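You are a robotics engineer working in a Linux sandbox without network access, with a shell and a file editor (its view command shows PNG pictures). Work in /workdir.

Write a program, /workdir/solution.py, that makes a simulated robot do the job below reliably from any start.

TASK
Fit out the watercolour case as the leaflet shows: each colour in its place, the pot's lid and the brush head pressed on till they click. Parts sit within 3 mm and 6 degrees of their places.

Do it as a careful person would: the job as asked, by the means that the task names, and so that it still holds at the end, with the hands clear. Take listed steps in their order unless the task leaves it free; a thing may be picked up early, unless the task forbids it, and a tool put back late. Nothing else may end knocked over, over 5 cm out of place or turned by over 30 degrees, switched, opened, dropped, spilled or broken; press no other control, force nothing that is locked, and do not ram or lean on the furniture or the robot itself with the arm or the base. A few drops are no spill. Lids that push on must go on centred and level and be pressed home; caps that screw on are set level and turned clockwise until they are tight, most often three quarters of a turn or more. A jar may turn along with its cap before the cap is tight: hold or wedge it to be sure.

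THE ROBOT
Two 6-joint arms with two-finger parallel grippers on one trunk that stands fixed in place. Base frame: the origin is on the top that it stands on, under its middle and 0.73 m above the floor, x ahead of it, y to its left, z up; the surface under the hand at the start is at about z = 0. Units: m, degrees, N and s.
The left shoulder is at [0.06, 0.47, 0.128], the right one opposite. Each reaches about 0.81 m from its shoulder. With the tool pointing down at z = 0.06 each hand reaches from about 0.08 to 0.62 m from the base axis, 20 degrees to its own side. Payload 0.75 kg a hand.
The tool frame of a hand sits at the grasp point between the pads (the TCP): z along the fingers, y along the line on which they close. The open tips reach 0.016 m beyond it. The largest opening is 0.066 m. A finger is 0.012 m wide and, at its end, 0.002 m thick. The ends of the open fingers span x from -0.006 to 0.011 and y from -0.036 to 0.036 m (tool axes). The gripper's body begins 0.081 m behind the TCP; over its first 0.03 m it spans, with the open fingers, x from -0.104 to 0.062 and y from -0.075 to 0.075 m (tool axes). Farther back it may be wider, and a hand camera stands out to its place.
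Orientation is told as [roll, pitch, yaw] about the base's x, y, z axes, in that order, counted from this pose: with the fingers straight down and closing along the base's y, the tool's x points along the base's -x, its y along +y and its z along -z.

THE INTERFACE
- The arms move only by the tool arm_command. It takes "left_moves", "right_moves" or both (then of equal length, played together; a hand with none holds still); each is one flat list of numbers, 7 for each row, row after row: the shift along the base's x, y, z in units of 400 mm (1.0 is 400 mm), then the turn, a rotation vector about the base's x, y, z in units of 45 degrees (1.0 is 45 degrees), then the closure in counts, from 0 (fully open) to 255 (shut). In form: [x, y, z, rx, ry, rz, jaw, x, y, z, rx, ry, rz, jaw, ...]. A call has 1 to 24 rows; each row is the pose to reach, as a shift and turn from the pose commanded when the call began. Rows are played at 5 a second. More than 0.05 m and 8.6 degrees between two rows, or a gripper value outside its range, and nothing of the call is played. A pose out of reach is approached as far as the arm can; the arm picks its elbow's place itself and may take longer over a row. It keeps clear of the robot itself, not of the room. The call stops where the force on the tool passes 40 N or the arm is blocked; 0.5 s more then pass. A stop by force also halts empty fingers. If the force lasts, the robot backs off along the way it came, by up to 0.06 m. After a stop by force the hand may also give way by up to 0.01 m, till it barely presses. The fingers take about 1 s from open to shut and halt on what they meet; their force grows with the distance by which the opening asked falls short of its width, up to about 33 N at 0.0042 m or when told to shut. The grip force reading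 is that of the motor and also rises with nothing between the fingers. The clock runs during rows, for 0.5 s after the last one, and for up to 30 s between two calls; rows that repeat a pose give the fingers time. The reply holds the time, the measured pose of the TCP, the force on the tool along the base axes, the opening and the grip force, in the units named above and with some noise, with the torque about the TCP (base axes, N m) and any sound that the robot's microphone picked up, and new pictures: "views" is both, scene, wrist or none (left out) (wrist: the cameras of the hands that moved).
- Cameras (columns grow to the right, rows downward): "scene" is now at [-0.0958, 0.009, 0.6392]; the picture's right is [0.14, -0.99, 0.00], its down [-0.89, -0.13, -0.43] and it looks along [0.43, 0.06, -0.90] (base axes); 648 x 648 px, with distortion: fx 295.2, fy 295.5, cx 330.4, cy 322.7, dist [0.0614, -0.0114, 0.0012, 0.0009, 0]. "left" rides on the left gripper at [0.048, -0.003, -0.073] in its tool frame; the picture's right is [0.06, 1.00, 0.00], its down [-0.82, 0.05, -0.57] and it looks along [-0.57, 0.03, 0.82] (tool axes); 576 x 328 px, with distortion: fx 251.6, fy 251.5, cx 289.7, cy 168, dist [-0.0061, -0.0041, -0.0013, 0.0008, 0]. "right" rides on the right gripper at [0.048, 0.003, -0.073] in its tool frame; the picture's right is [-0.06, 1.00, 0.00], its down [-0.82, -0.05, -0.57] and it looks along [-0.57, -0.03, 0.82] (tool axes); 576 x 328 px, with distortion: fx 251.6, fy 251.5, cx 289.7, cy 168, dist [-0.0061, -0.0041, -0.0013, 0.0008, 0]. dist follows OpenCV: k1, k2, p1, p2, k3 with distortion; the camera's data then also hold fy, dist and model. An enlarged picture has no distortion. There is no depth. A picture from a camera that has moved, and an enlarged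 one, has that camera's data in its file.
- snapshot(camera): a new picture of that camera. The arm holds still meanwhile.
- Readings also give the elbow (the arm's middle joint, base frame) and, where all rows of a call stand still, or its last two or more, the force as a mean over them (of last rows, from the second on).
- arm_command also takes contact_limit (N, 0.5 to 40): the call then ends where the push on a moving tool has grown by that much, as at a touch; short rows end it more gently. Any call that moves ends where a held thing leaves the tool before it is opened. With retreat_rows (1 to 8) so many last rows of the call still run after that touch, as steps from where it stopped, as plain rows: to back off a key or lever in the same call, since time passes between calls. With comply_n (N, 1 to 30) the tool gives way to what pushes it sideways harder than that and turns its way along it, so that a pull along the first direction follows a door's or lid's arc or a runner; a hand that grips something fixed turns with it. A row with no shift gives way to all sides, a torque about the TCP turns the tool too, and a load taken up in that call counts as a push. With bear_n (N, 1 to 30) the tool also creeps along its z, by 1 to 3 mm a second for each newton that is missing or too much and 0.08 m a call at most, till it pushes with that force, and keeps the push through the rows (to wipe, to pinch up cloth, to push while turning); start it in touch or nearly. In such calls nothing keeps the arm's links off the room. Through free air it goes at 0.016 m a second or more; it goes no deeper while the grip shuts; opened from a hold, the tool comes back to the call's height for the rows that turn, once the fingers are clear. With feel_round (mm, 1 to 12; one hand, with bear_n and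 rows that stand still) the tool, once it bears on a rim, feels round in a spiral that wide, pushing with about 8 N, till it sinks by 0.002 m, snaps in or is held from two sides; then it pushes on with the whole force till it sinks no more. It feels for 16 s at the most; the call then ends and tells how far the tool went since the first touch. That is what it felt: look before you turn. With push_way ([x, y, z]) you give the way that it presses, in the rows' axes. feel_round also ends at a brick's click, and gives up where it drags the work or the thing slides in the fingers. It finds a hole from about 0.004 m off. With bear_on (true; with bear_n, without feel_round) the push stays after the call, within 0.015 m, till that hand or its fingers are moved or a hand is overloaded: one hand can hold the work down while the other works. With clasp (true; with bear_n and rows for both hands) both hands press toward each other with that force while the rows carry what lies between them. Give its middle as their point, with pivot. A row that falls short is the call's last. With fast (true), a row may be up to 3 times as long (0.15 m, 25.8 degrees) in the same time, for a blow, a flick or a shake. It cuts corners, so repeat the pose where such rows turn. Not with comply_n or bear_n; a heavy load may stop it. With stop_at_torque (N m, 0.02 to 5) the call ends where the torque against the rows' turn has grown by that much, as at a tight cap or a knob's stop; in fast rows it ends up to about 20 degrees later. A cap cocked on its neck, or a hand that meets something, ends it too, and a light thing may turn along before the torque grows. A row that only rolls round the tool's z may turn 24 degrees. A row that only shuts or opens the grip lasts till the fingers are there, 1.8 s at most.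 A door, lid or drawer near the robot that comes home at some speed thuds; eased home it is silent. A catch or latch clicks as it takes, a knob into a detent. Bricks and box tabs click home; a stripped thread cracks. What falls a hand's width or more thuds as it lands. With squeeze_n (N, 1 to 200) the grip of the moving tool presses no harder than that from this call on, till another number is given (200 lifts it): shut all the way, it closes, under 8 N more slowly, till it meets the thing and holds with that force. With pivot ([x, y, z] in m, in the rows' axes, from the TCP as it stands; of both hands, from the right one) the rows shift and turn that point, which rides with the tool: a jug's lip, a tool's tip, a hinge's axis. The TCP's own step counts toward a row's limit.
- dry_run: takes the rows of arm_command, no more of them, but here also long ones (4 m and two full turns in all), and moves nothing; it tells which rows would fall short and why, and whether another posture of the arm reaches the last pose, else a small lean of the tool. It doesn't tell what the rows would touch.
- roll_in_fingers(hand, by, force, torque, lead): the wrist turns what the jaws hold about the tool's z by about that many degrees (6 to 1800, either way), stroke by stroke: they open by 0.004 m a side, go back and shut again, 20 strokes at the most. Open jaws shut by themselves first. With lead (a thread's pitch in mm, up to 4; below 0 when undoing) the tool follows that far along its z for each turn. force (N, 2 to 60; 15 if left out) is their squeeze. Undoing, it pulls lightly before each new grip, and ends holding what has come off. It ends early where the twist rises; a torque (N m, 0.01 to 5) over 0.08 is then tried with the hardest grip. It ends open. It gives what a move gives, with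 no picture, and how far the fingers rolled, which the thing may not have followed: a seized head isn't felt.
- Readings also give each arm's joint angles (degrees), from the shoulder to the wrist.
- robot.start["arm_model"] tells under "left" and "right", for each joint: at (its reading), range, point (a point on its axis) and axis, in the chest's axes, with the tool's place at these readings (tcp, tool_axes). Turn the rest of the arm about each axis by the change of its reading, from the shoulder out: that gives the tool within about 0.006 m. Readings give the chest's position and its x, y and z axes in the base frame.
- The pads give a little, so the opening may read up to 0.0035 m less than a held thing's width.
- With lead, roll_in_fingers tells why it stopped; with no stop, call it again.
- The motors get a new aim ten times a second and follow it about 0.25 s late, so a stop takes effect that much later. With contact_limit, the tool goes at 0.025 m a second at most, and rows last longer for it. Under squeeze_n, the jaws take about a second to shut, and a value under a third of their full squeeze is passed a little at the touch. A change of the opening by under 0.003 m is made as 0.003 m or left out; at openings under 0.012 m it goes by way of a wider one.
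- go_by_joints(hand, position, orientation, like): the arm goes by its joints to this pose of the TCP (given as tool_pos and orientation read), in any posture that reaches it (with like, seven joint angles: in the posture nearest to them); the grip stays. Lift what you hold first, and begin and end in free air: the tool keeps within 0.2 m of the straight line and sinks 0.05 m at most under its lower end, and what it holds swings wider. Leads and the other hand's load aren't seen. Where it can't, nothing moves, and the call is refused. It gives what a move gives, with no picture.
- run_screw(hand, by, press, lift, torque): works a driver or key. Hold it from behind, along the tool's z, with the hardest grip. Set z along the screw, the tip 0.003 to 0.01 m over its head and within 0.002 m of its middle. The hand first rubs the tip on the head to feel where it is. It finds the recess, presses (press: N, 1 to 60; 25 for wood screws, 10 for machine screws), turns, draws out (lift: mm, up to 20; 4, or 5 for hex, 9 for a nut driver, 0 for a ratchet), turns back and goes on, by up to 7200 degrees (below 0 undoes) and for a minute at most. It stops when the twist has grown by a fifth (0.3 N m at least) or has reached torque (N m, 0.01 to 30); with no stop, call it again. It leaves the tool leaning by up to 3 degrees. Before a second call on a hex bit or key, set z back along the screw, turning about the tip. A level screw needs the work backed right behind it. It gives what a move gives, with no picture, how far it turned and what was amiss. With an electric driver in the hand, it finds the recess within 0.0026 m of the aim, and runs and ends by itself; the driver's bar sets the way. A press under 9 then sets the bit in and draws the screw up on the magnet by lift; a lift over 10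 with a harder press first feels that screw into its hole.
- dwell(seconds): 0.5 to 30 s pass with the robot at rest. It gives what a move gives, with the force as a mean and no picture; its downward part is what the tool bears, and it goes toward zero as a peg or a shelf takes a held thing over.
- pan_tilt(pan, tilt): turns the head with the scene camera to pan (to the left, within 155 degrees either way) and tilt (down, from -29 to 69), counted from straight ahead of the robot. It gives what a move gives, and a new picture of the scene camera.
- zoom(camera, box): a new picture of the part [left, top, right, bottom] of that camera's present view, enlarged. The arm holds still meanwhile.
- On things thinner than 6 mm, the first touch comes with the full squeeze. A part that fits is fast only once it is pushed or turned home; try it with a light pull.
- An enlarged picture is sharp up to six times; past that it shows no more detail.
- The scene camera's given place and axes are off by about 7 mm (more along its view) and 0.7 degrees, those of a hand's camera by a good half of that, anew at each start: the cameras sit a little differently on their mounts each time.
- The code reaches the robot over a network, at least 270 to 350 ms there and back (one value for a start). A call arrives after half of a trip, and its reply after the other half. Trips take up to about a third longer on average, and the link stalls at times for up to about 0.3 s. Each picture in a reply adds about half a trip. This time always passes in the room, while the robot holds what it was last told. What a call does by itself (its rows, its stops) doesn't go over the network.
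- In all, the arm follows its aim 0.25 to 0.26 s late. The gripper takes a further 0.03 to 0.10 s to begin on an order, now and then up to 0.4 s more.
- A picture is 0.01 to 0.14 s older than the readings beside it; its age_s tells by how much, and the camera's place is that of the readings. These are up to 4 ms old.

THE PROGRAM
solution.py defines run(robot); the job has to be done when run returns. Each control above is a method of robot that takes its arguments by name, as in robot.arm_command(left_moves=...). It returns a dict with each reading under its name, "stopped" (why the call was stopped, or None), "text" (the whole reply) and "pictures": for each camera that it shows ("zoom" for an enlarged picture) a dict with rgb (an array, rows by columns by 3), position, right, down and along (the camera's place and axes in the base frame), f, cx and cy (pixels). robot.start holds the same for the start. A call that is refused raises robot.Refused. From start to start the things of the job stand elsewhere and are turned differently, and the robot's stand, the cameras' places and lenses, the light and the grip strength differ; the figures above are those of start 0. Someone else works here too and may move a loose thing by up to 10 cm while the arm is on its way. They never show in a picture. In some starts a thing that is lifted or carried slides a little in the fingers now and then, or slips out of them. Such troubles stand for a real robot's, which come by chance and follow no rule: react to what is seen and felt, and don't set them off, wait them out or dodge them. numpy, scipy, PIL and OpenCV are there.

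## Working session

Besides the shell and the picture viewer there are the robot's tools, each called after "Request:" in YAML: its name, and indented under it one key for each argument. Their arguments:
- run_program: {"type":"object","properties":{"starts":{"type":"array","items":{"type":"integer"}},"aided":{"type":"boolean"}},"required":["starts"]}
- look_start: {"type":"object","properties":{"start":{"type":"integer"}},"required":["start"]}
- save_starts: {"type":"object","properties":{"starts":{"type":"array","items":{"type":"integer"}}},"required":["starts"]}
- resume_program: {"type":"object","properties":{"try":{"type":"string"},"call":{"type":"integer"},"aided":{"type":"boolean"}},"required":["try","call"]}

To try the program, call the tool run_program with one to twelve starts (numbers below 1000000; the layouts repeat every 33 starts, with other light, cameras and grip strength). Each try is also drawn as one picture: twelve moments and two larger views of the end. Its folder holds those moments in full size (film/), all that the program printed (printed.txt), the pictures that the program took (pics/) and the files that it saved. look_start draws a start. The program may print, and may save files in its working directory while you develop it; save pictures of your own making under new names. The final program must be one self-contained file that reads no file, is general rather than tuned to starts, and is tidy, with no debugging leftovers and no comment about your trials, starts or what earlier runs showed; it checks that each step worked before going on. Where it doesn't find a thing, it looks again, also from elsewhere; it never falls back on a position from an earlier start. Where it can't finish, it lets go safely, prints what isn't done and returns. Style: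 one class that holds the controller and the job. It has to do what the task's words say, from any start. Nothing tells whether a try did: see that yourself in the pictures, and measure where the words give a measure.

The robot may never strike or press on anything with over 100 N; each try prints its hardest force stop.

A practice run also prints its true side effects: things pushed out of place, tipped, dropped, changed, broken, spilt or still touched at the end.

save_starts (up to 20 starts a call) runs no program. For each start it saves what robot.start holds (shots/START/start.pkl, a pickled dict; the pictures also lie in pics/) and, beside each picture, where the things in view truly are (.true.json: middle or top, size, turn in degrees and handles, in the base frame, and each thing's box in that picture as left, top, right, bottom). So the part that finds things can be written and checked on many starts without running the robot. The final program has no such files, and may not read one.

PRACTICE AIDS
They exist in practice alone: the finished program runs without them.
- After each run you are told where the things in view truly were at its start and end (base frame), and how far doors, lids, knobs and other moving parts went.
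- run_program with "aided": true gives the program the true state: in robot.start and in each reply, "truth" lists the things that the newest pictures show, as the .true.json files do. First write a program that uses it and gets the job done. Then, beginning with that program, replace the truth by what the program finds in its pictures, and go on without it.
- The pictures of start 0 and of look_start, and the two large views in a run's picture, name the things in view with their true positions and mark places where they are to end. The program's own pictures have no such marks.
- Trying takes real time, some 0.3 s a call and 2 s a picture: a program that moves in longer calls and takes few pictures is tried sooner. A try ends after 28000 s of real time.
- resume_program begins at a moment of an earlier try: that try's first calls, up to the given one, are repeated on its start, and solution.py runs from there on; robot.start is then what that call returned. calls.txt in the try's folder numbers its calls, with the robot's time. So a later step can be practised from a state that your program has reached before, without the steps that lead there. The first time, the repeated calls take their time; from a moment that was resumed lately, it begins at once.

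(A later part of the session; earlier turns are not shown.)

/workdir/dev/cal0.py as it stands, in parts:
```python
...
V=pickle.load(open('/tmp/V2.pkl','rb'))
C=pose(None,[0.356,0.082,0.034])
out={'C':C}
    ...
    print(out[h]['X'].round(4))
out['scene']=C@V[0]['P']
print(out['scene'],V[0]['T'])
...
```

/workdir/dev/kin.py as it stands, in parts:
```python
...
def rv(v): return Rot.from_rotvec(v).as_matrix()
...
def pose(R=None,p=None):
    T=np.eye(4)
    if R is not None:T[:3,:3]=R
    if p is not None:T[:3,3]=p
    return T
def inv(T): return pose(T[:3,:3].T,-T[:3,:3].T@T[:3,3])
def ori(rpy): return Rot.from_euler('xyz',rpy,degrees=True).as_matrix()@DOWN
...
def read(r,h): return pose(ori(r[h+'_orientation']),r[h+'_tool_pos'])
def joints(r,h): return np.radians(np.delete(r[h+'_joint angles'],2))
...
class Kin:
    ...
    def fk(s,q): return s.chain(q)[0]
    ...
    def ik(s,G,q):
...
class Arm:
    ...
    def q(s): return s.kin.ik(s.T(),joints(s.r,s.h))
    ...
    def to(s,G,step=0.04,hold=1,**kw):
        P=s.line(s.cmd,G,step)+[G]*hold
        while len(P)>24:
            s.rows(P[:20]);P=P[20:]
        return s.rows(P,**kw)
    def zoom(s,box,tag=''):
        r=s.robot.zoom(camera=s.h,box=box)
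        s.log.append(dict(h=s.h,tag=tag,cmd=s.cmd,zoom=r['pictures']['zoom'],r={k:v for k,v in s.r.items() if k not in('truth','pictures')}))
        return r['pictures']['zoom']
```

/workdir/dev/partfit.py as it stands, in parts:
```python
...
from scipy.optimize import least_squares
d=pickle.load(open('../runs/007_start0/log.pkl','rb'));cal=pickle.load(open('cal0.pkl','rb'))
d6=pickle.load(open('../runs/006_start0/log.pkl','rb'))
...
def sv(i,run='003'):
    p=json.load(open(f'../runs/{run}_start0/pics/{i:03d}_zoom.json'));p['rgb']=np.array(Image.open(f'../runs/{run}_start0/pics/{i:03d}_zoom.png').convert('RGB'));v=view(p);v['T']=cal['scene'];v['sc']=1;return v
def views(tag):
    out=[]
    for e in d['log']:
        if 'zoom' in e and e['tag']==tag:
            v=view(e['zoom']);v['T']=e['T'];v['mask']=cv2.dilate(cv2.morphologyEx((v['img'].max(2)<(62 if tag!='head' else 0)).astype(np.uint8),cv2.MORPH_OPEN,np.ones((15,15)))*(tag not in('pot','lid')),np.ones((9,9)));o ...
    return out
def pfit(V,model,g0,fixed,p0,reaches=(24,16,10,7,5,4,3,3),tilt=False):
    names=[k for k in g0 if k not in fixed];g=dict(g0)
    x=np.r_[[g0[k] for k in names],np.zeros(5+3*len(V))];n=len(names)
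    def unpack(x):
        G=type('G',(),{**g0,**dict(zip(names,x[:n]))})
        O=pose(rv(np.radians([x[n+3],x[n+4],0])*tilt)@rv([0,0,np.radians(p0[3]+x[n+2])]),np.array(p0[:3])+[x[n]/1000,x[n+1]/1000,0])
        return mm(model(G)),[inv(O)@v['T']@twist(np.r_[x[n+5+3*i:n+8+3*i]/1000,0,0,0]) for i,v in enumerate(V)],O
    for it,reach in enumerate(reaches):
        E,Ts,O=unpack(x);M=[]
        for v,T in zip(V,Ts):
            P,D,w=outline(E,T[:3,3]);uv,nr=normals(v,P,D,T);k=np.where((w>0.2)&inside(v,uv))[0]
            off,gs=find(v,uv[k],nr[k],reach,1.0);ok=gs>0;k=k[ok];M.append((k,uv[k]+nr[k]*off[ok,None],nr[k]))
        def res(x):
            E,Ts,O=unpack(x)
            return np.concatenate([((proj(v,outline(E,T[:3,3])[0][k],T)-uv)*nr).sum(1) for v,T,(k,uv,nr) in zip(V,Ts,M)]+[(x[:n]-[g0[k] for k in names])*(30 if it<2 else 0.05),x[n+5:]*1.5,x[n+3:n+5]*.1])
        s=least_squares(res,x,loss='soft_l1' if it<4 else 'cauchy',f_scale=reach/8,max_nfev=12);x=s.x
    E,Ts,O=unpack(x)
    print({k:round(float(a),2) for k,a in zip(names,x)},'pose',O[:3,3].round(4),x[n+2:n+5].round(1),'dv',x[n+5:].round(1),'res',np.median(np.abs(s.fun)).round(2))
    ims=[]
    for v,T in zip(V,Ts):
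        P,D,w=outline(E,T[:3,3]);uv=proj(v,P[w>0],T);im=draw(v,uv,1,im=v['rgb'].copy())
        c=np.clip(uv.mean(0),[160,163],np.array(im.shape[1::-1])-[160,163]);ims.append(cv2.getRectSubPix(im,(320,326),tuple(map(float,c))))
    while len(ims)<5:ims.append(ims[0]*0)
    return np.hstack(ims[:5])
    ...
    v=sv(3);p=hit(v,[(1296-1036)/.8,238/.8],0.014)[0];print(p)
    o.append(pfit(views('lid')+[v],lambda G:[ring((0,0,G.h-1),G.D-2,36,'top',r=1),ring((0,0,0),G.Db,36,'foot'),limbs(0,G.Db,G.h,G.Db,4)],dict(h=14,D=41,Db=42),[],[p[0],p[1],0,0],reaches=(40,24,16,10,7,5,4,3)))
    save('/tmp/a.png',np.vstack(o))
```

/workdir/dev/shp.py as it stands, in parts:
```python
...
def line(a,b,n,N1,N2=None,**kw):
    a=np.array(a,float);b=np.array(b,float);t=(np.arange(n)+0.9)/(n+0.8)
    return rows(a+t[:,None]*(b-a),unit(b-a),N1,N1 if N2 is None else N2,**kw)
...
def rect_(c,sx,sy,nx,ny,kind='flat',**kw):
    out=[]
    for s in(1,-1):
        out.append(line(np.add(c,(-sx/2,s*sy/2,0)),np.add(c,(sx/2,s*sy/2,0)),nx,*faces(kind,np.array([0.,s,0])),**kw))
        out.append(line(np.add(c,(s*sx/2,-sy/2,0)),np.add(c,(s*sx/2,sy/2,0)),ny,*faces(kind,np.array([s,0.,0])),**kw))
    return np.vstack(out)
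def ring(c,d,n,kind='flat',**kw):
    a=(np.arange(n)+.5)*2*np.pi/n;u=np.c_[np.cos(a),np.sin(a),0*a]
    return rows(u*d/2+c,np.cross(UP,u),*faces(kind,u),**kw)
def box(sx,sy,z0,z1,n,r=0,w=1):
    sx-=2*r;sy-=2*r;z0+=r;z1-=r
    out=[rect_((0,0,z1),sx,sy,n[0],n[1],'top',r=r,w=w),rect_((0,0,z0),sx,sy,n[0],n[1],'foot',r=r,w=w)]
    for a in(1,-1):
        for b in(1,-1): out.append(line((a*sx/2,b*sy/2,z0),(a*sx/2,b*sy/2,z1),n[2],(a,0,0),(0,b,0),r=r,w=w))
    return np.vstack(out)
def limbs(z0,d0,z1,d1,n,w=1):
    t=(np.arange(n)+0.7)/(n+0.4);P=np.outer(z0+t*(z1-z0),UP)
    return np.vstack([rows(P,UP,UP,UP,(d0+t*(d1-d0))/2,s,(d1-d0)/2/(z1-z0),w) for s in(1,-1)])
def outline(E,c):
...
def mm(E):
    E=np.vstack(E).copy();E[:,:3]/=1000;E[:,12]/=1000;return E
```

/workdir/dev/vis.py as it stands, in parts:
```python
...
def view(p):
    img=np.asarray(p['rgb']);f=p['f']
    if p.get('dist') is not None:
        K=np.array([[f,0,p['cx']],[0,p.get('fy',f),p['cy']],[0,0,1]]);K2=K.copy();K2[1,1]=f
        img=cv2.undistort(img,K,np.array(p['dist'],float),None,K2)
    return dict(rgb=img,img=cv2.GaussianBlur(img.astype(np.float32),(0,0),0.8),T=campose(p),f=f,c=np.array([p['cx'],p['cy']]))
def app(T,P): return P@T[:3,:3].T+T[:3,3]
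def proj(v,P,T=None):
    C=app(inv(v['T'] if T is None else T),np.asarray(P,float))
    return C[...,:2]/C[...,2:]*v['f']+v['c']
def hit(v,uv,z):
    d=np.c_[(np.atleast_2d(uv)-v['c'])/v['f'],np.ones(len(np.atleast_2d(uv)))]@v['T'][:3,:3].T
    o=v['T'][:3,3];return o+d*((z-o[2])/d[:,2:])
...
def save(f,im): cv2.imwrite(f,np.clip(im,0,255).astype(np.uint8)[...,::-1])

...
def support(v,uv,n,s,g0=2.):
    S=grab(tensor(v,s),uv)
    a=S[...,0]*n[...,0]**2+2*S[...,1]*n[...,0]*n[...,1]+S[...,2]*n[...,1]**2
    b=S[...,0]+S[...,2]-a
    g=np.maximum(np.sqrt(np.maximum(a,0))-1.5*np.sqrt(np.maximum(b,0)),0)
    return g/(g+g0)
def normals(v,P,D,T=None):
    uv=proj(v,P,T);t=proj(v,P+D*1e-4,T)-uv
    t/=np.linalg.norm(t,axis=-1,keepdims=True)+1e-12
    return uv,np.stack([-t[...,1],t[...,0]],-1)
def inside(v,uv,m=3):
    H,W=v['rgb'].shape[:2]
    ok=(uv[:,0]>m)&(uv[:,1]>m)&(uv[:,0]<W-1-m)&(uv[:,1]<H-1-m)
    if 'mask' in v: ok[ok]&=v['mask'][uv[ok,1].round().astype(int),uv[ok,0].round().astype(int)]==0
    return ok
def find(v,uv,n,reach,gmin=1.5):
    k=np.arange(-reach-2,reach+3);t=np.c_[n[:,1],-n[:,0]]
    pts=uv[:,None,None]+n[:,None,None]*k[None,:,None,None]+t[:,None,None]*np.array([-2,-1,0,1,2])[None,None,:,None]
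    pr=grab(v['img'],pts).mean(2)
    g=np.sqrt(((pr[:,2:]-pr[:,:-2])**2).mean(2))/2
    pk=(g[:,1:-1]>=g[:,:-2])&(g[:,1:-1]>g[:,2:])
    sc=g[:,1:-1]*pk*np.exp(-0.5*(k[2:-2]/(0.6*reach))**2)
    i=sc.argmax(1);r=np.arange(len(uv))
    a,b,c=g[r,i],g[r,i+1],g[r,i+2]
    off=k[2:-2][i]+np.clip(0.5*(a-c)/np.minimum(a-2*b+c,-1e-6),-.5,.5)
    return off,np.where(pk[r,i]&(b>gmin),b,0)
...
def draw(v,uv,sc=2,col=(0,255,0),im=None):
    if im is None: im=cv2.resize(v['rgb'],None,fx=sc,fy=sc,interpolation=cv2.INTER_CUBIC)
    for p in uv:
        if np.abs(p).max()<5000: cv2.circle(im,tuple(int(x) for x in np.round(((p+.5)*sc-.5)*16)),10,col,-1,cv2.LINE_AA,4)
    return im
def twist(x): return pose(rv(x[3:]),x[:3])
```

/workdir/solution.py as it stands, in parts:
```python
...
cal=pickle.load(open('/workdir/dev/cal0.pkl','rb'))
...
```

View /tmp/a.png

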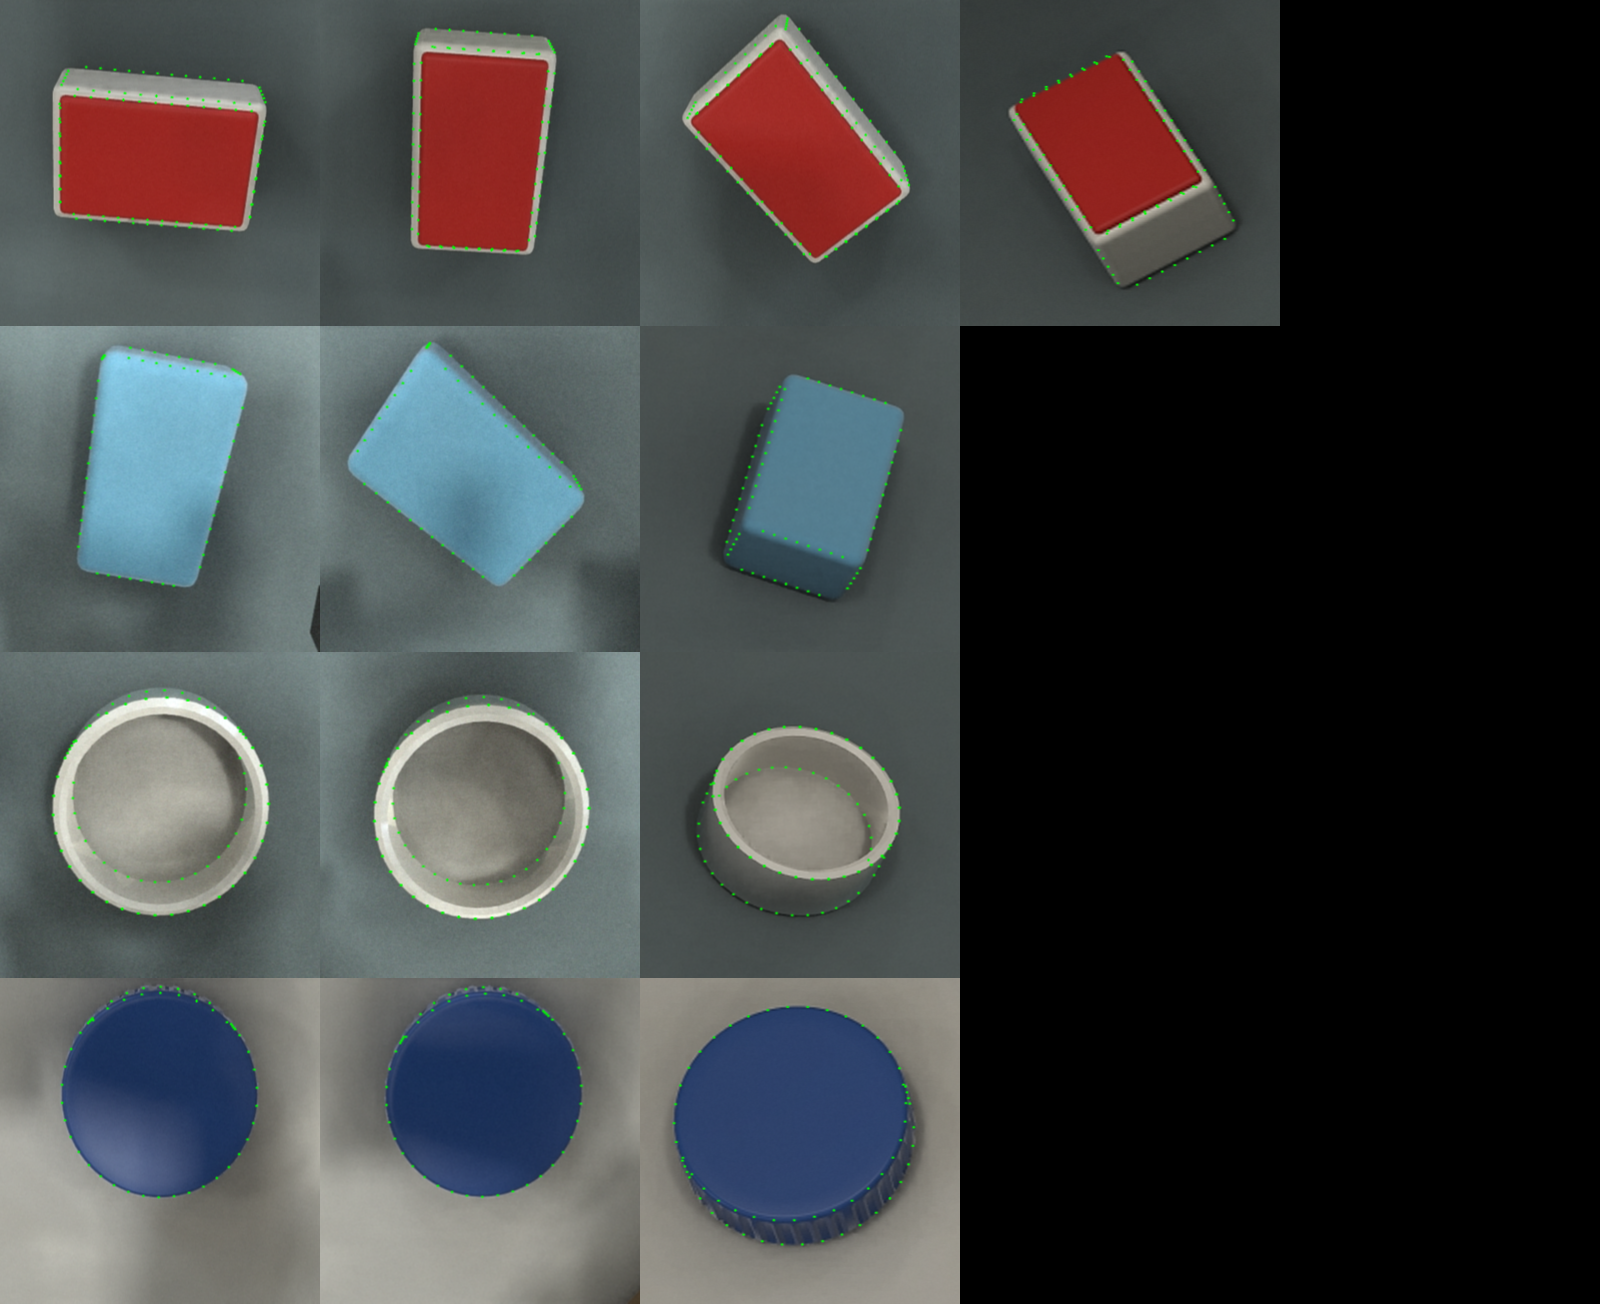

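```bash
cd /workdir/dev; sed -i 's|sc=g\[:,1:-1\]\*pk\*np.exp|sc=g[:,1:-1]/(g[:,1:-1]+3)*pk*np.exp|' vis.py; cat > scenefit.py <<'EOF'
from partfit import *
def case_edges():
    E=[box(189,270,-22,0,(20,28,2))]
    for c,sx,sy,dp,nx,ny in[((60.5,38),39.6,167.6,4.7,6,20),((0.5,38),39.6,167.6,4.7,6,20),((-57.5,12),34,52,7,6,8)]:
        E+=[rect_(c+(0,),sx,sy,nx,ny),rect_(c+(-dp,),sx,sy,nx,ny,'floor')]
    for c,dd,dp in[((-57.5,88),51.4,6),((52.5,-92),43,11.7)]:E+=[ring(c+(0,),dd,24),ring(c+(-dp,),dd,24,'floor')]
    return E+[ring((-42.5,-92,0),12.2,12),rect_((-77.3,-85,0),14.2,50.2,3,8)]
V=[view(p) for p in d6['sc']]
T0=inv(cal['C'])@cal['scene']
def model(y): return mm(case_edges()+[rect_((y[0],y[1],y[5]),y[2],y[3],30,80)@np.eye(16)])
x=np.r_[np.zeros(6),0,0,318,815,0,-22]
for reach in(6,4,3,2,2):
    E=model(x[6:]);T=T0@twist(x[:6]/1000);M=[]
    for v in V:
        P,D,w=outline(E,T[:3,3]);uv,nr=normals(v,P,D,T);k=np.where((w>0.2)&inside(v,uv))[0]
        off,gs=find(v,uv[k],nr[k],reach,1.0);ok=gs>0;k=k[ok];M.append((k,uv[k]+nr[k]*off[ok,None],nr[k]))
    def res(x):
        E=model(x[6:]);T=T0@twist(x[:6]/1000);P=E[:,:3].copy();P[-220:]=P[-220:]@rv([0,0,x[10]/1000]).T
        return np.concatenate([((proj(v,P[k],T)-uv)*nr).sum(1) for v,(k,uv,nr) in zip(V,M)]+[[(x[11]+22)*100]])
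    s=least_squares(res,x,loss='cauchy',f_scale=reach/8);x=s.x
    print(x.round(2),np.median(np.abs(s.fun)))
T=cal['C']@T0@twist(x[:6]/1000)
print(T, V[0]['T'])
# pans vs truth
E=mm([rect_((0,0,14),17.8,28.8,8,12)])
R=[]
for t in d6['start']['truth']:
    if 'paint' in t['name'] and t['tilt']==0:
        O=pose(rv([0,0,np.radians(t['yaw'])]),[*t['centre'][:2],t['foot_top_z'][0]])
        for v in V:
            P=app(O,E[:,:3]);uv,nr=normals(v,P,E[:,3:6]@O[:3,:3].T,T)
            if inside(v,uv,10).all():
                sh=np.stack(np.meshgrid(np.arange(-12,12,.25),np.arange(-12,12,.25)),-1).reshape(-1,2)
                sc=support(v,uv+sh[:,None],nr,1.,20).mean(1);v['T']=T
                p=hit(v,proj(v,O[:3,3]+[0,0,.014])+sh[sc.argmax()],O[2,3]+.014)[0]
                print(t['name'],O[:2,3],((p-O[:3,3])[:2]*1000).round(1));break
pickle.dump(T,open('scene0.pkl','wb'))
EOF
python scenefit.py
```

```text
[-2.7000e-01  1.2900e+00  4.7000e-01  1.8100e+00  3.2000e-01 -3.2000e-01
 -3.0000e-02 -2.6000e-01  3.1808e+02  8.1564e+02  9.0000e-02 -2.2000e+01] 0.2073294755635785
[-3.0000e-01  1.4500e+00  4.6000e-01  2.0200e+00  3.5000e-01 -2.6000e-01
 -4.0000e-02 -2.5000e-01  3.1815e+02  8.1570e+02 -9.0000e-02 -2.2000e+01] 0.18672377046300076
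[-2.7000e-01  1.5200e+00  4.6000e-01  2.1000e+00  3.1000e-01 -2.1000e-01
 -4.0000e-02 -2.3000e-01  3.1818e+02  8.1572e+02 -1.7000e-01 -2.2000e+01] 0.18060095400218695
[-2.6000e-01  1.5900e+00  4.9000e-01  2.2100e+00  2.9000e-01 -1.4000e-01
 -2.0000e-02 -2.2000e-01  3.1821e+02  8.1572e+02 -2.7000e-01 -2.2000e+01] 0.18484913243669998
[-2.5000e-01  1.5900e+00  4.9000e-01  2.2100e+00  2.8000e-01 -1.4000e-01
 -2.0000e-02 -2.2000e-01  3.1821e+02  8.1572e+02 -2.7000e-01 -2.2000e+01] 0.18583403017440148
[[ 0.14416951 -0.89573925  0.4205548  -0.10565895]
 [-0.9895116  -0.13438376  0.05298856  0.00276974]
 [ 0.0090518  -0.42378319 -0.90571843  0.63422069]
 [ 0.          0.          0.          1.        ]] [[ 1.38799961e-01 -8.93999834e-01  4.26026839e-01 -9.58000000e-02]
 [-9.90320438e-01 -1.25301294e-01  5.97077453e-02  9.00000000e-03]
 [ 3.00007571e-06 -4.30190519e-01 -9.02738122e-01  6.39200000e-01]
 [ 0.00000000e+00  0.00000000e+00  0.00000000e+00  1.00000000e+00]]
yellow paint pan [0.213 0.203] [-3.5 -0.9]
orange paint pan [0.177 0.283] [-3.5 -1.6]
red paint pan [0.3   0.349] [-4.1 -1.8]
pink paint pan [0.394 0.52 ] [-4.6 -2.7]
purple paint pan [0.209 0.091] [-3.7 -0.7]
blue paint pan [0.259 0.456] [-4.  -2.4]
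teal paint pan [0.226 0.272] [-3.  -1.3]
green paint pan [0.545 0.379] [-5.1 -1.9]
beige paint pan [0.32  0.455] [-4.2 -2.2]
black paint pan [0.388 0.455] [-4.5 -2.5]
```

```bash
cd /workdir/dev; python - <<'EOF'
import re
s=open('cal0.py').read()
s=s.replace("C=pose(None,[0.356,0.082,0.034])","C=pose(None,[0.360,0.083,0.034])\nfor v in V:v['P'][:3,3]*=1.0054")
s=s[:s.index("out['scene']")]+"""
T=inv(pose(None,[0.356,0.082,0.034]))@pickle.load(open('scene0.pkl','rb'));T[:3,3]*=1.0054
out['scene']=C@T
pickle.dump(out,open('cal1.pkl','wb'))
"""
open('cal1.py','w').write(s)
s=open('partfit.py').read()
s=s.replace("cal0.pkl","cal1.pkl").replace("v['T']=e['T'];","K=Kin(d['start'],e['h']);c=cal[e['h']];v['T']=c['B']@K.fk(K.ik(read(e['r'],e['h']),joints(e['r'],e['h']))+c['dq'])@c['X'];")
s=s.replace("    for it,reach in enumerate(reaches):","""    E,Ts,O=unpack(x)
    for i,(v,T) in enumerate(zip(V,Ts)):
        best=None
        for dz in np.arange(-6,6.1,1.5):
            T2=T@twist(np.r_[0,0,dz/1000,0,0,0])
            P,D,w=outline(E,T2[:3,3]);uv,nr=normals(v,P,D,T2);k=(w>0.2)&inside(v,uv);z=app(inv(T2),P)[:,2].mean();px=v['f']/z/1000
            sh=np.stack(np.meshgrid(np.arange(-5,5,.15),np.arange(-5,5,.15)),-1).reshape(-1,2)
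            sc=support(v,uv[k]+sh[:,None]*px,nr[k],1.5,4).mean(1)
            if best is None or sc.max()>best[0]:best=(sc.max(),np.r_[-sh[sc.argmax()],dz])
        x[n+5+3*i:n+8+3*i]=best[1]
    for it,reach in enumerate(reaches):""").replace("reaches=(24,16,10,7,5,4,3,3)","reaches=(6,6,5,5,4,4,3,3)").replace(",reaches=(40,24,16,10,7,5,4,3)","").replace("x[n+5:]*1.5","x[n+5:]*np.repeat([5 if 'sc' in v else 0.5 for v in V],3)")
open('partfit.py','w').write(s)
EOF
python cal1.py; python partfit.py
```

```text
[0.45549023 0.33904785 0.29760341 0.33160386 0.36534128 0.27135819] [ 1.03 -0.42 -0.11 -3.08 -0.8   0.28] [-1.3 -1.5  0.3] [-1.4 -1.1 -4.4] [0.17 0.55 0.02]
[[ 0.0643 -0.8213 -0.5668  0.0484]
 [ 0.9979  0.0501  0.0406 -0.004 ]
 [-0.0049 -0.5682  0.8229 -0.0715]
 [ 0.      0.      0.      1.    ]]
[0.52044361 0.32310647 0.33353375 0.2757572  0.3873353  0.27366262] [-0.31 -0.31 -0.36  0.72  0.32  0.1 ] [-3.9 -1.9 -5.8] [ 0.6  1.5 -3.4] [0.1  0.51 0.02]
[[-6.140e-02 -8.155e-01 -5.755e-01  5.270e-02]
 [ 9.981e-01 -4.650e-02 -4.070e-02 -6.000e-04]
 [ 6.500e-03 -5.769e-01  8.168e-01 -7.590e-02]
 [ 0.000e+00  0.000e+00  0.000e+00  1.000e+00]]
{'w': 19.98, 'l': 30.94, 'h': 13.87, 'r': 1.18, 'pw': 17.79, 'pl': 28.71} pose [0.2996 0.3495 0.012 ] [-0.5  0.   0. ] dv [-2.6 -0.1 -2.6  2.1 -0.  -2.9 -0.2 -0.6 -3.2  0.  -0.  -0. ] res 0.1
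{'w': 50.03, 'l': 31.98, 'r': 3.13} pose [ 0.2803 -0.1677  0.012 ] [ 0.4 -0.   0. ] dv [-1.4 -0.7 -1.7 -2.8  1.6 -0.3 -0.  -0.   0. ] res 0.06
{'D': 50.06, 'd': 43.83, 'Db': 49.73, 'f': 4.03, 'df': 43.89} pose [ 0.3723 -0.1707  0.012 ] [ 0.1  0.  -0. ] dv [-1.2 -0.3 -2.   1.2 -0.2 -2.  -0.  -0.   0. ] res 0.11
[0.1330051  0.13150149 0.014     ]
{'h': 11.86, 'D': 41.05, 'Db': 41.01} pose [0.134  0.1326 0.    ] [ 9.8  0.  -0. ] dv [-2.9  1.5 -1.  -2.7  0.6 -1.7 -0.  -0.   0. ] res 0.09
```

```bash
cd /workdir/dev; cat > partfit2.py <<'EOF'
from partfit import *
o=[]
def carrier(G):
    E=[box(G.L,G.W,0,G.h,(24,6,2))]
    for i in range(6):
        c=(i-2.5)*G.p
        E+=[rect_((c,0,G.h),G.cw,G.cl,4,6),rect_((c,0,G.h-G.dp),G.fw,G.fl,4,6,'floor')]
    return E
o.append(pfit(views('carrier')+[sv(5)],carrier,dict(L=166,W=38,h=12,p=26.5,cw=22.4,cl=33.4,dp=5,fw=21.6,fl=32.6),['h'],[0.512,-0.074,0.012,-91],reaches=(5,5,4,4,4,3,3,3)))
v=sv(1);p=hit(v,[242/.8,250/.8],0.055)[0];print(p)
def pot(G): return [ring((0,0,G.h),G.D,32,'top'),ring((0,0,G.h),G.d,32),ring((0,0,G.rb),G.B-2*G.rb,32,'foot',r=G.rb),limbs(3,G.B,35,G.B,8)]
o.append(pfit(views('pot')+[v],pot,dict(h=55,D=34,d=31,B=41,rb=2),[],[p[0],p[1],0,0],reaches=(12,10,8,6,5,4,3,3)))
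v=sv(2);p=hit(v,[(730-518)/.8,190/.8],0.032)[0];print(p)
def handle(G): return [limbs(25,G.D,G.h,G.D,12),ring((0,0,G.h),G.D,20,'top'),limbs(G.h+1,G.d,G.t-1,G.d,3),ring((0,0,G.t-G.c),G.d,12,'top'),ring((0,0,G.t),G.d2,12),rect_((0,0,G.sh),G.s,G.s,6,6),rect_((0,0,0),G.s,G.s,6,6,'foot'),ring((0,0,G.sh),G.hd,16)]
o.append(pfit(views('handle')+[v],handle,dict(D=11,h=82,d=5.3,t=91,c=1,d2=3.3,sh=20,s=40,hd=13),[],[p[0],p[1],0.012,0],reaches=(24,16,10,8,6,5,4,3,3)))
p=hit(v,[(722-518)/.8,399/.8],0.012)[0];print(p)
def head(G):
    pr=[(0,G.D),(G.z1,G.D),(G.z2,G.d2),(G.z2+6,G.d3),(G.z2+12,G.d4),(G.z2+18,G.d5),(G.h,0.6)]
    return [limbs(*a,*b,3) for a,b in zip(pr,pr[1:])]+[ring((0,0,0),G.D,20,'foot'),ring((0,0,G.z2),G.d2,12,'foot')]
o.append(pfit(views('head')+[v],head,dict(D=11,z1=18,z2=30,d2=7.5,d3=8,d4=7,d5=4,h=54),[],[p[0],p[1],0.012,0],reaches=(16,12,10,8,6,5,4,3,3)))
save('/tmp/a.png',np.vstack(o))
EOF
python partfit2.py
```

```text
{'L': 166.17, 'W': 38.15, 'p': 26.05, 'cw': 21.47, 'cl': 33.19, 'dp': 4.02, 'fw': 20.07, 'fl': 30.87} pose [ 0.5124 -0.0736  0.012 ] [ 0.2 -0.   0. ] dv [-0.6  0.3 -2.6 -1.2 -0.1 -2.5 -0.  -0.  -0. ] res 0.26
[ 0.53455344 -0.20709425  0.055     ]
{'h': 45.49, 'D': 35.15, 'd': 31.03, 'B': 42.3, 'rb': -7.68} pose [ 0.5453 -0.2113  0.    ] [-29.   0.  -0.] dv [-1.8  0.7 -0.1 -1.4 -0.2 -1.  -0.   0.   0. ] res 0.15
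[ 0.32741485 -0.28146102  0.032     ]
{'D': 11.89, 'h': 69.76, 'd': 5.92, 't': 80.82, 'c': 1.37, 'd2': 3.78, 'sh': 15.49, 's': 40.02, 'hd': 13.98} pose [ 0.3304 -0.2831  0.012 ] [ 0.1 -0.  -0. ] dv [-1.6 -0.2 -2.3  1.4  0.3 -3.1 -1.9 -0.7 -0.7  1.6 -0.4 -0.8 -0.  -0.
  0. ] res 0.18
[ 0.25081394 -0.28309354  0.012     ]
{'D': 12.14, 'z1': 17.61, 'z2': 32.71, 'd2': 7.75, 'd3': 8.38, 'd4': 7.03, 'd5': 4.41, 'h': 57.64} pose [ 0.2499 -0.2827  0.012 ] [24.8 -0.   0. ] dv [-1.6 -0.5 -2.1  0.6 -0.9 -1.7 -0.  -0.   0. ] res 0.15
```

View /tmp/a.png

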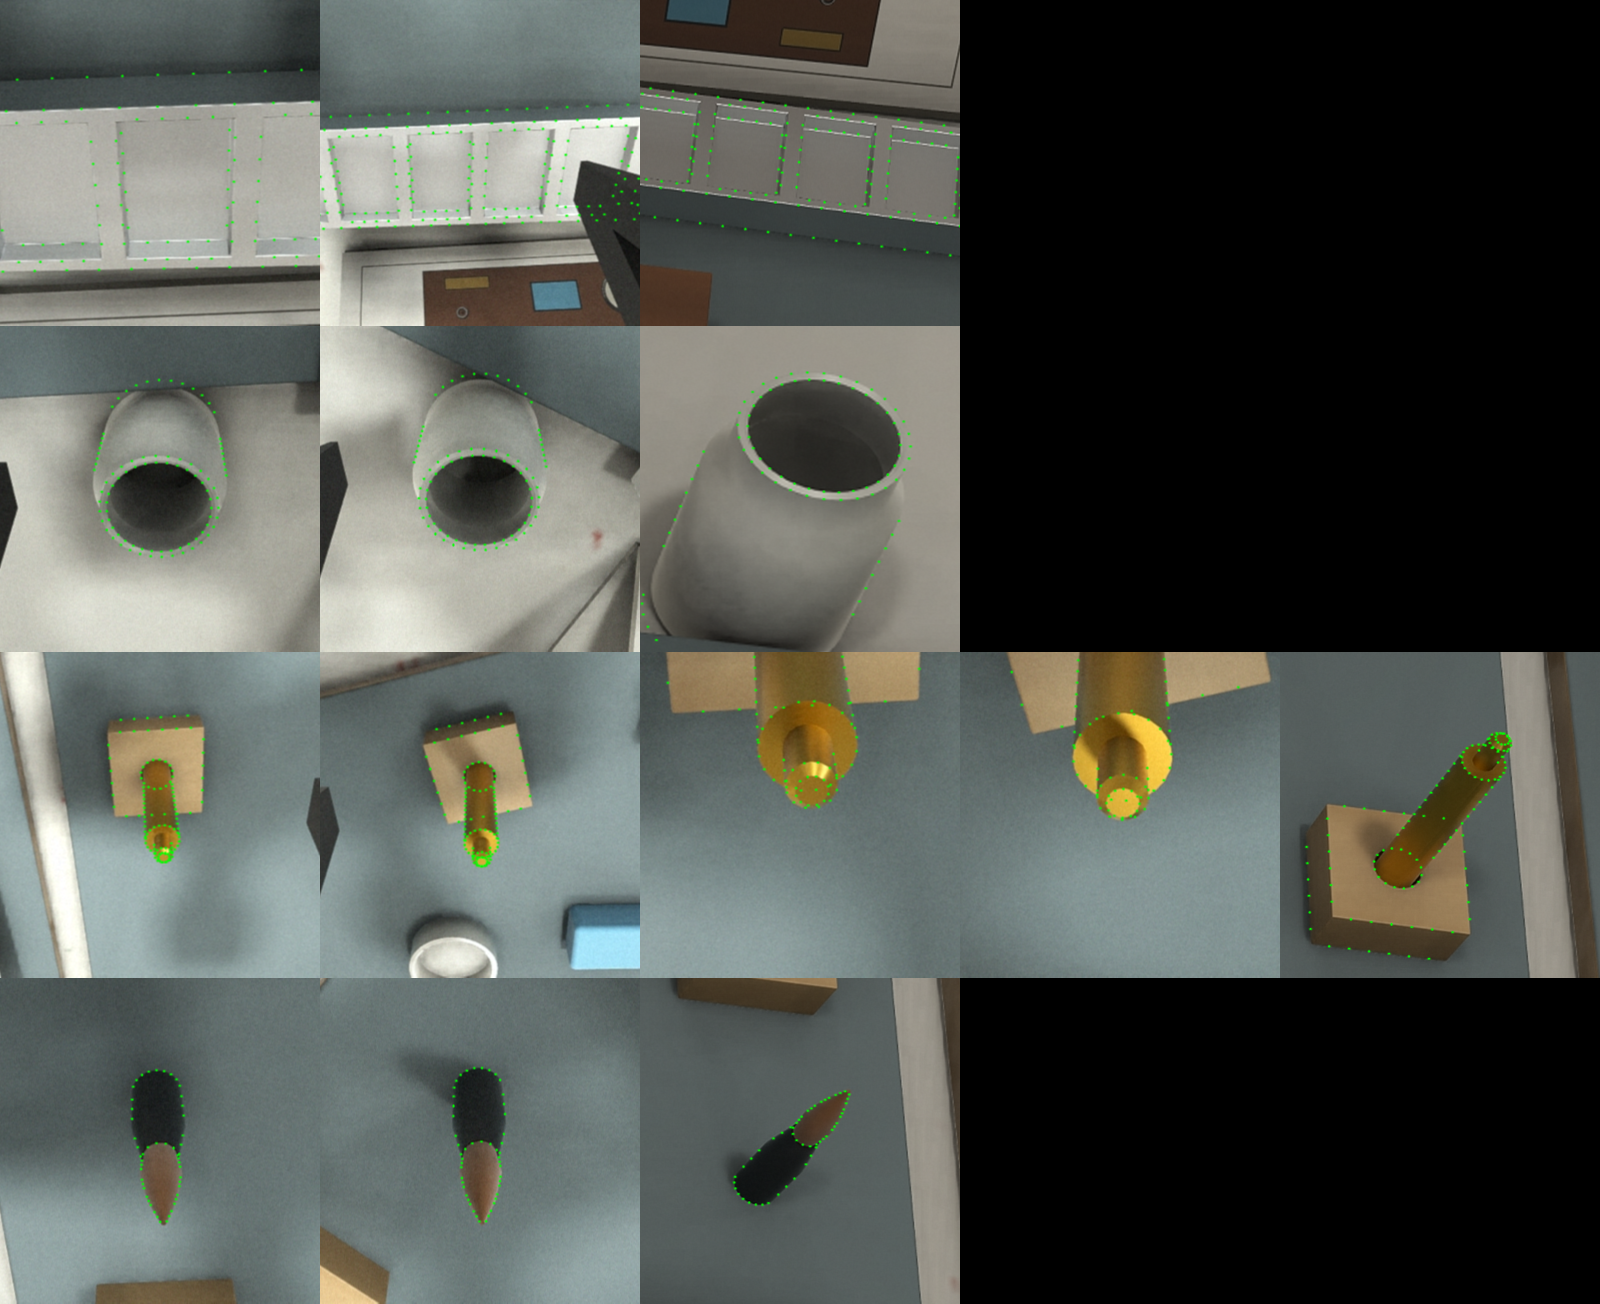

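```bash
cd /workdir/dev; cat > fingfit.py <<'EOF'
from partfit import *
def fingers(G,w):
    E=[]
    for s in(1,-1):
        y=s*(w/2+G.dy);yo=y+s*G.t
        E+=[line((G.x0,y,16),(G.x1,y,16),6,(1,0,-1)),line((G.x0,y,16),(G.x0-G.a,y,-14),12,(1,0,-1)),line((G.x1,yo,16),(G.x1+G.b,yo+s*G.c,-14),12,(1,0,-1)),line((G.x1,y,16),(G.x1,yo,16),1,(1,0,-1)),line((G.x1,y,16),(G.x1+G.b,y,-14),8,(1,0,-1))]
    return mm(E)
V=[]
for e in d['log']:
    if 'zoom' in e and (e['tag']=='finger' or e['tag'] in('handle','pot','carrier')):
        v=view(e['zoom']);v['h']=e['h'];v['w']=e['r'][e['h']+'_width']*1000;V.append(v)
g0=dict(x0=-6,x1=6,dy=0,t=2,a=6,b=6,c=6);names=['dy','t','a','b','c']
x=np.r_[[g0[k] for k in names],np.zeros(6)];n=5
def un(x,v):
    G=type('G',(),{**g0,**dict(zip(names,x))});i=n+3*(v['h']=='right')
    return fingers(G,v['w']),pose(None,x[i:i+3]/1000)@cal[v['h']]['X']
for reach in(24,16,12,8,6,4,3,3):
    M=[]
    for v in V:
        E,T=un(x,v);uv,nr=normals(v,E[:,:3],E[:,3:6],T);k=np.where(inside(v,uv))[0]
        if not len(k):M.append((k,uv[k],nr[k]));continue
        off,gs=find(v,uv[k],nr[k],reach,4.0 if reach>4 else 1);ok=gs>0;k=k[ok];M.append((k,uv[k]+nr[k]*off[ok,None],nr[k]))
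    def res(x):
        return np.concatenate([((proj(v,un(x,v)[0][k,:3],un(x,v)[1])-uv)*nr).sum(1) for v,(k,uv,nr) in zip(V,M)]+[x*.02])
    s=least_squares(res,x,loss='cauchy',f_scale=reach/8,max_nfev=15);x=s.x
print(x.round(2),np.median(np.abs(s.fun)))
for h in('left','right'):print(un(x,dict(h=h,w=1))[1].round(4))
ims=[draw(v,proj(v,un(x,v)[0][:,:3],un(x,v)[1]),1,im=(255*(v['rgb']/255)**.6).astype(np.uint8))[:318] for v in V[:6]]
ims=[cv2.resize(i,(576,318)) if i.shape[:2]!=(318,576) else i for i in ims]
save('/tmp/a.png',np.vstack([np.hstack(ims[:3]),np.hstack(ims[3:])]))
EOF
python fingfit.py
cd ..; cat > solution.py <<'EOF'
import sys,pickle
sys.path.insert(0,'/workdir/dev')
from vis import *
cal=pickle.load(open('/workdir/dev/cal1.pkl','rb'))
def run(robot):
    log=[]
    L=Arm(robot,'left',log);R=Arm(robot,'right',log)
    def true(A): c=cal[A.h];return c['B']@A.kin.fk(A.q()+c['dq'])
    def goto(A,G):
        c=cal[A.h];q=A.kin.ik(inv(c['B'])@G,A.q())-c['dq'];A.to(A.kin.fk(q),hold=2)
    out=[]
    c=np.array([0.36,0.15,0.2])
    al=unit=(c-cal['scene'][:3,3]);al/=np.linalg.norm(al)
    for yaw in(15,105):
        goto(L,pose(ori([0,0,yaw])@np.eye(3),[0.36,0.2,0.17]))
        goto(L,pose(rv(np.radians(-35)*np.array([-.2,1,0]))@ori([0,0,yaw]),[0.42,0.2,0.17]))
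        r=robot.zoom(camera='scene',box=[140,60,310,230]);out.append((r['pictures']['zoom'],true(L),true(R)))
    goto(L,pose(ori([0,0,0]),[0.3,0.5,0.25]))
    for b in([245,50,445,220],[290,360,390,460],[480,150,648,400]):
        r=robot.zoom(camera='scene',box=b);out.append((r['pictures']['zoom'],true(L),true(R)))
    goto(L,pose(ori([0,0,-80])@rv([0,np.radians(-25),0]),[0.52,0.45,0.15]))
    r=robot.zoom(camera='left',box=[0,0,576,328]);out.append((r['pictures']['zoom'],true(L),true(R)))
    pickle.dump(out,open('log.pkl','wb'))
EOF
```

```text
[ 1.45 -2.2   4.56  5.71  3.26 -2.16  0.38 -2.94 -2.88 -0.03 -1.39] 0.34517471563073876
[[ 0.0643 -0.8213 -0.5668  0.0462]
 [ 0.9979  0.0501  0.0406 -0.0036]
 [-0.0049 -0.5682  0.8229 -0.0745]
 [ 0.      0.      0.      1.    ]]
[[-6.140e-02 -8.155e-01 -5.755e-01  4.990e-02]
 [ 9.981e-01 -4.650e-02 -4.070e-02 -6.000e-04]
 [ 6.500e-03 -5.769e-01  8.168e-01 -7.730e-02]
 [ 0.000e+00  0.000e+00  0.000e+00  1.000e+00]]
```

View /tmp/a.png

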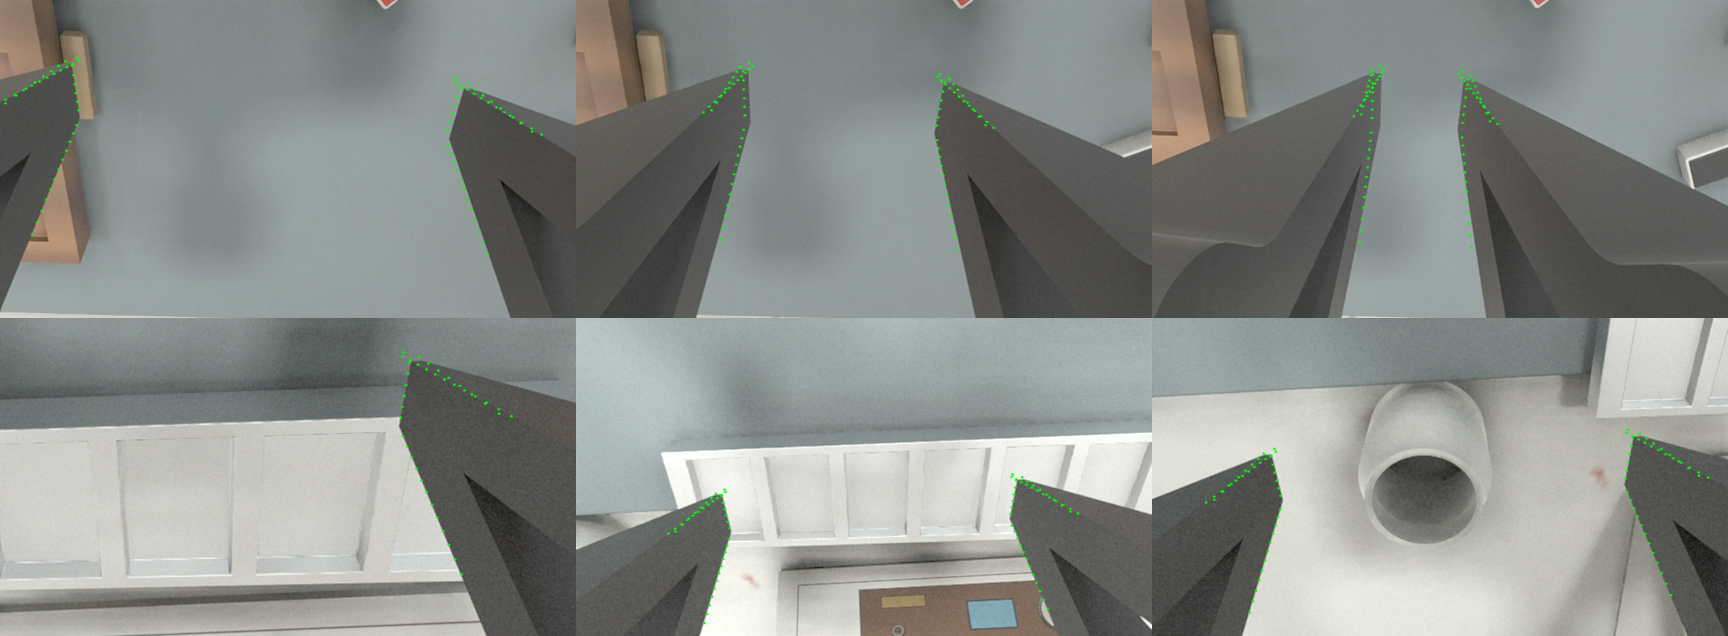

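Request:
run_program:
  starts: [0]
  aided: true

```text
start 0: the program ran to its end; ended at 21 s after 12 calls; force stops 0; side effects: none; picture: runs/008_start0/film.png
truly, at the start (base frame, m): pan carrier middle [0.512, -0.074, 0.018], turned -91.0 degrees; pan carrier middle [0.185, -0.22, 0.013], turned -91.0 degrees; yellow paint pan middle [0.213, 0.203, 0.019], turned 167.0 degrees; orange paint pan middle [0.177, 0.283, 0.007], turned 138.0 degrees; red paint pan middle [0.3, 0.349, 0.019], turned -46.0 degrees; pink paint pan middle [0.394, 0.52, 0.007], turned -74.0 degrees; purple paint pan middle [0.209, 0.091, 0.019], turned 162.0 degrees; blue paint pan middle [0.259, 0.456, 0.019], turned -21.0 degrees; teal paint pan middle [0.226, 0.272, 0.019], turned 163.0 degrees; green paint pan middle [0.545, 0.379, 0.007], turned 55.0 degrees; beige paint pan middle [0.32, 0.455, 0.019], turned 7.0 degrees; brown paint pan middle [0.464, 0.502, 0.014], turned -58.0 degrees; grey paint pan middle [0.539, 0.423, 0.01], turned 154.0 degrees; black paint pan middle [0.388, 0.455, 0.019], turned 28.0 degrees; mixing dish middle [0.372, -0.171, 0.021], turned 10.0 degrees; blotting block middle [0.28, -0.168, 0.023], turned 167.0 degrees
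truly, at the end (base frame, m): pan carrier middle [0.512, -0.074, 0.018], turned -91.0 degrees; pan carrier middle [0.185, -0.22, 0.013], turned -91.0 degrees; yellow paint pan middle [0.213, 0.203, 0.019], turned 167.0 degrees; orange paint pan middle [0.177, 0.283, 0.007], turned 138.0 degrees; red paint pan middle [0.3, 0.349, 0.019], turned -46.0 degrees; pink paint pan middle [0.394, 0.52, 0.007], turned -74.0 degrees; purple paint pan middle [0.209, 0.091, 0.019], turned 162.0 degrees; blue paint pan middle [0.259, 0.456, 0.019], turned -21.0 degrees; teal paint pan middle [0.226, 0.272, 0.019], turned 163.0 degrees; green paint pan middle [0.545, 0.379, 0.007], turned 55.0 degrees; beige paint pan middle [0.32, 0.455, 0.019], turned 7.0 degrees; brown paint pan middle [0.464, 0.502, 0.014], turned -58.0 degrees; grey paint pan middle [0.539, 0.423, 0.01], turned 154.0 degrees; black paint pan middle [0.388, 0.455, 0.019], turned 28.0 degrees; mixing dish middle [0.372, -0.171, 0.021], turned 10.0 degrees; blotting block middle [0.28, -0.168, 0.023], turned 167.0 degrees
```

```bash
cd /workdir/dev; cat > body.py <<'EOF'
import pickle
from shp import *
cal=pickle.load(open('cal1.pkl','rb'));out=pickle.load(open('../runs/008_start0/log.pkl','rb'))
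ims=[]
for k,(p,L,R) in enumerate(out):
    v=view(p);v['T']=cal['scene'] if k<5 else L@cal['left']['X']
    im=(255*(v['rgb']/255)**.6).astype(np.uint8)
    if k<2:
        g=np.arange(-100,101,20)/1000
        for z in np.arange(-220,21,20)/1000:
            P=np.c_[g,0*g,0*g+z] if k==1 else np.c_[0*g,g,0*g+z]
            draw(v,proj(v,app(L,P)),1,im=im,col=(255,0,0) if abs(z)<1e-6 else (0,255,0))
    if k in(2,5):
        for y in(-0.135,0.3):
            draw(v,proj(v,np.c_[0.54+np.arange(0,.4,.02)*np.sin(.26),np.full(20,y),np.arange(0,.4,.02)*np.cos(.26)]),1,im=im)
    c=np.zeros((648,648,3),np.uint8);c[:im.shape[0],:im.shape[1]]=im;ims.append(c)
save('/tmp/a.png',cv2.resize(np.vstack([np.hstack(ims[:3]),np.hstack(ims[3:])]),None,fx=.85,fy=.85,interpolation=cv2.INTER_AREA))
v=view(out[2][0]);v['T']=cal['scene']
bl,br=hit(v,[[58,522],[533,568]],0.0);print(bl,br)
for uv,y in(([33,79],bl[1]),([629,125],br[1])):
    o=v['T'][:3,3];dd=hit(v,uv,0)[0]-o;print(o+dd*(y-o[1])/dd[1])
EOF
python body.py
```

```text
[0.5533009  0.29225137 0.        ] [ 0.56349184 -0.13194957  0.        ]
[0.6965059  0.29225137 0.26548408]
[ 0.73170759 -0.13194957  0.25389643]
```

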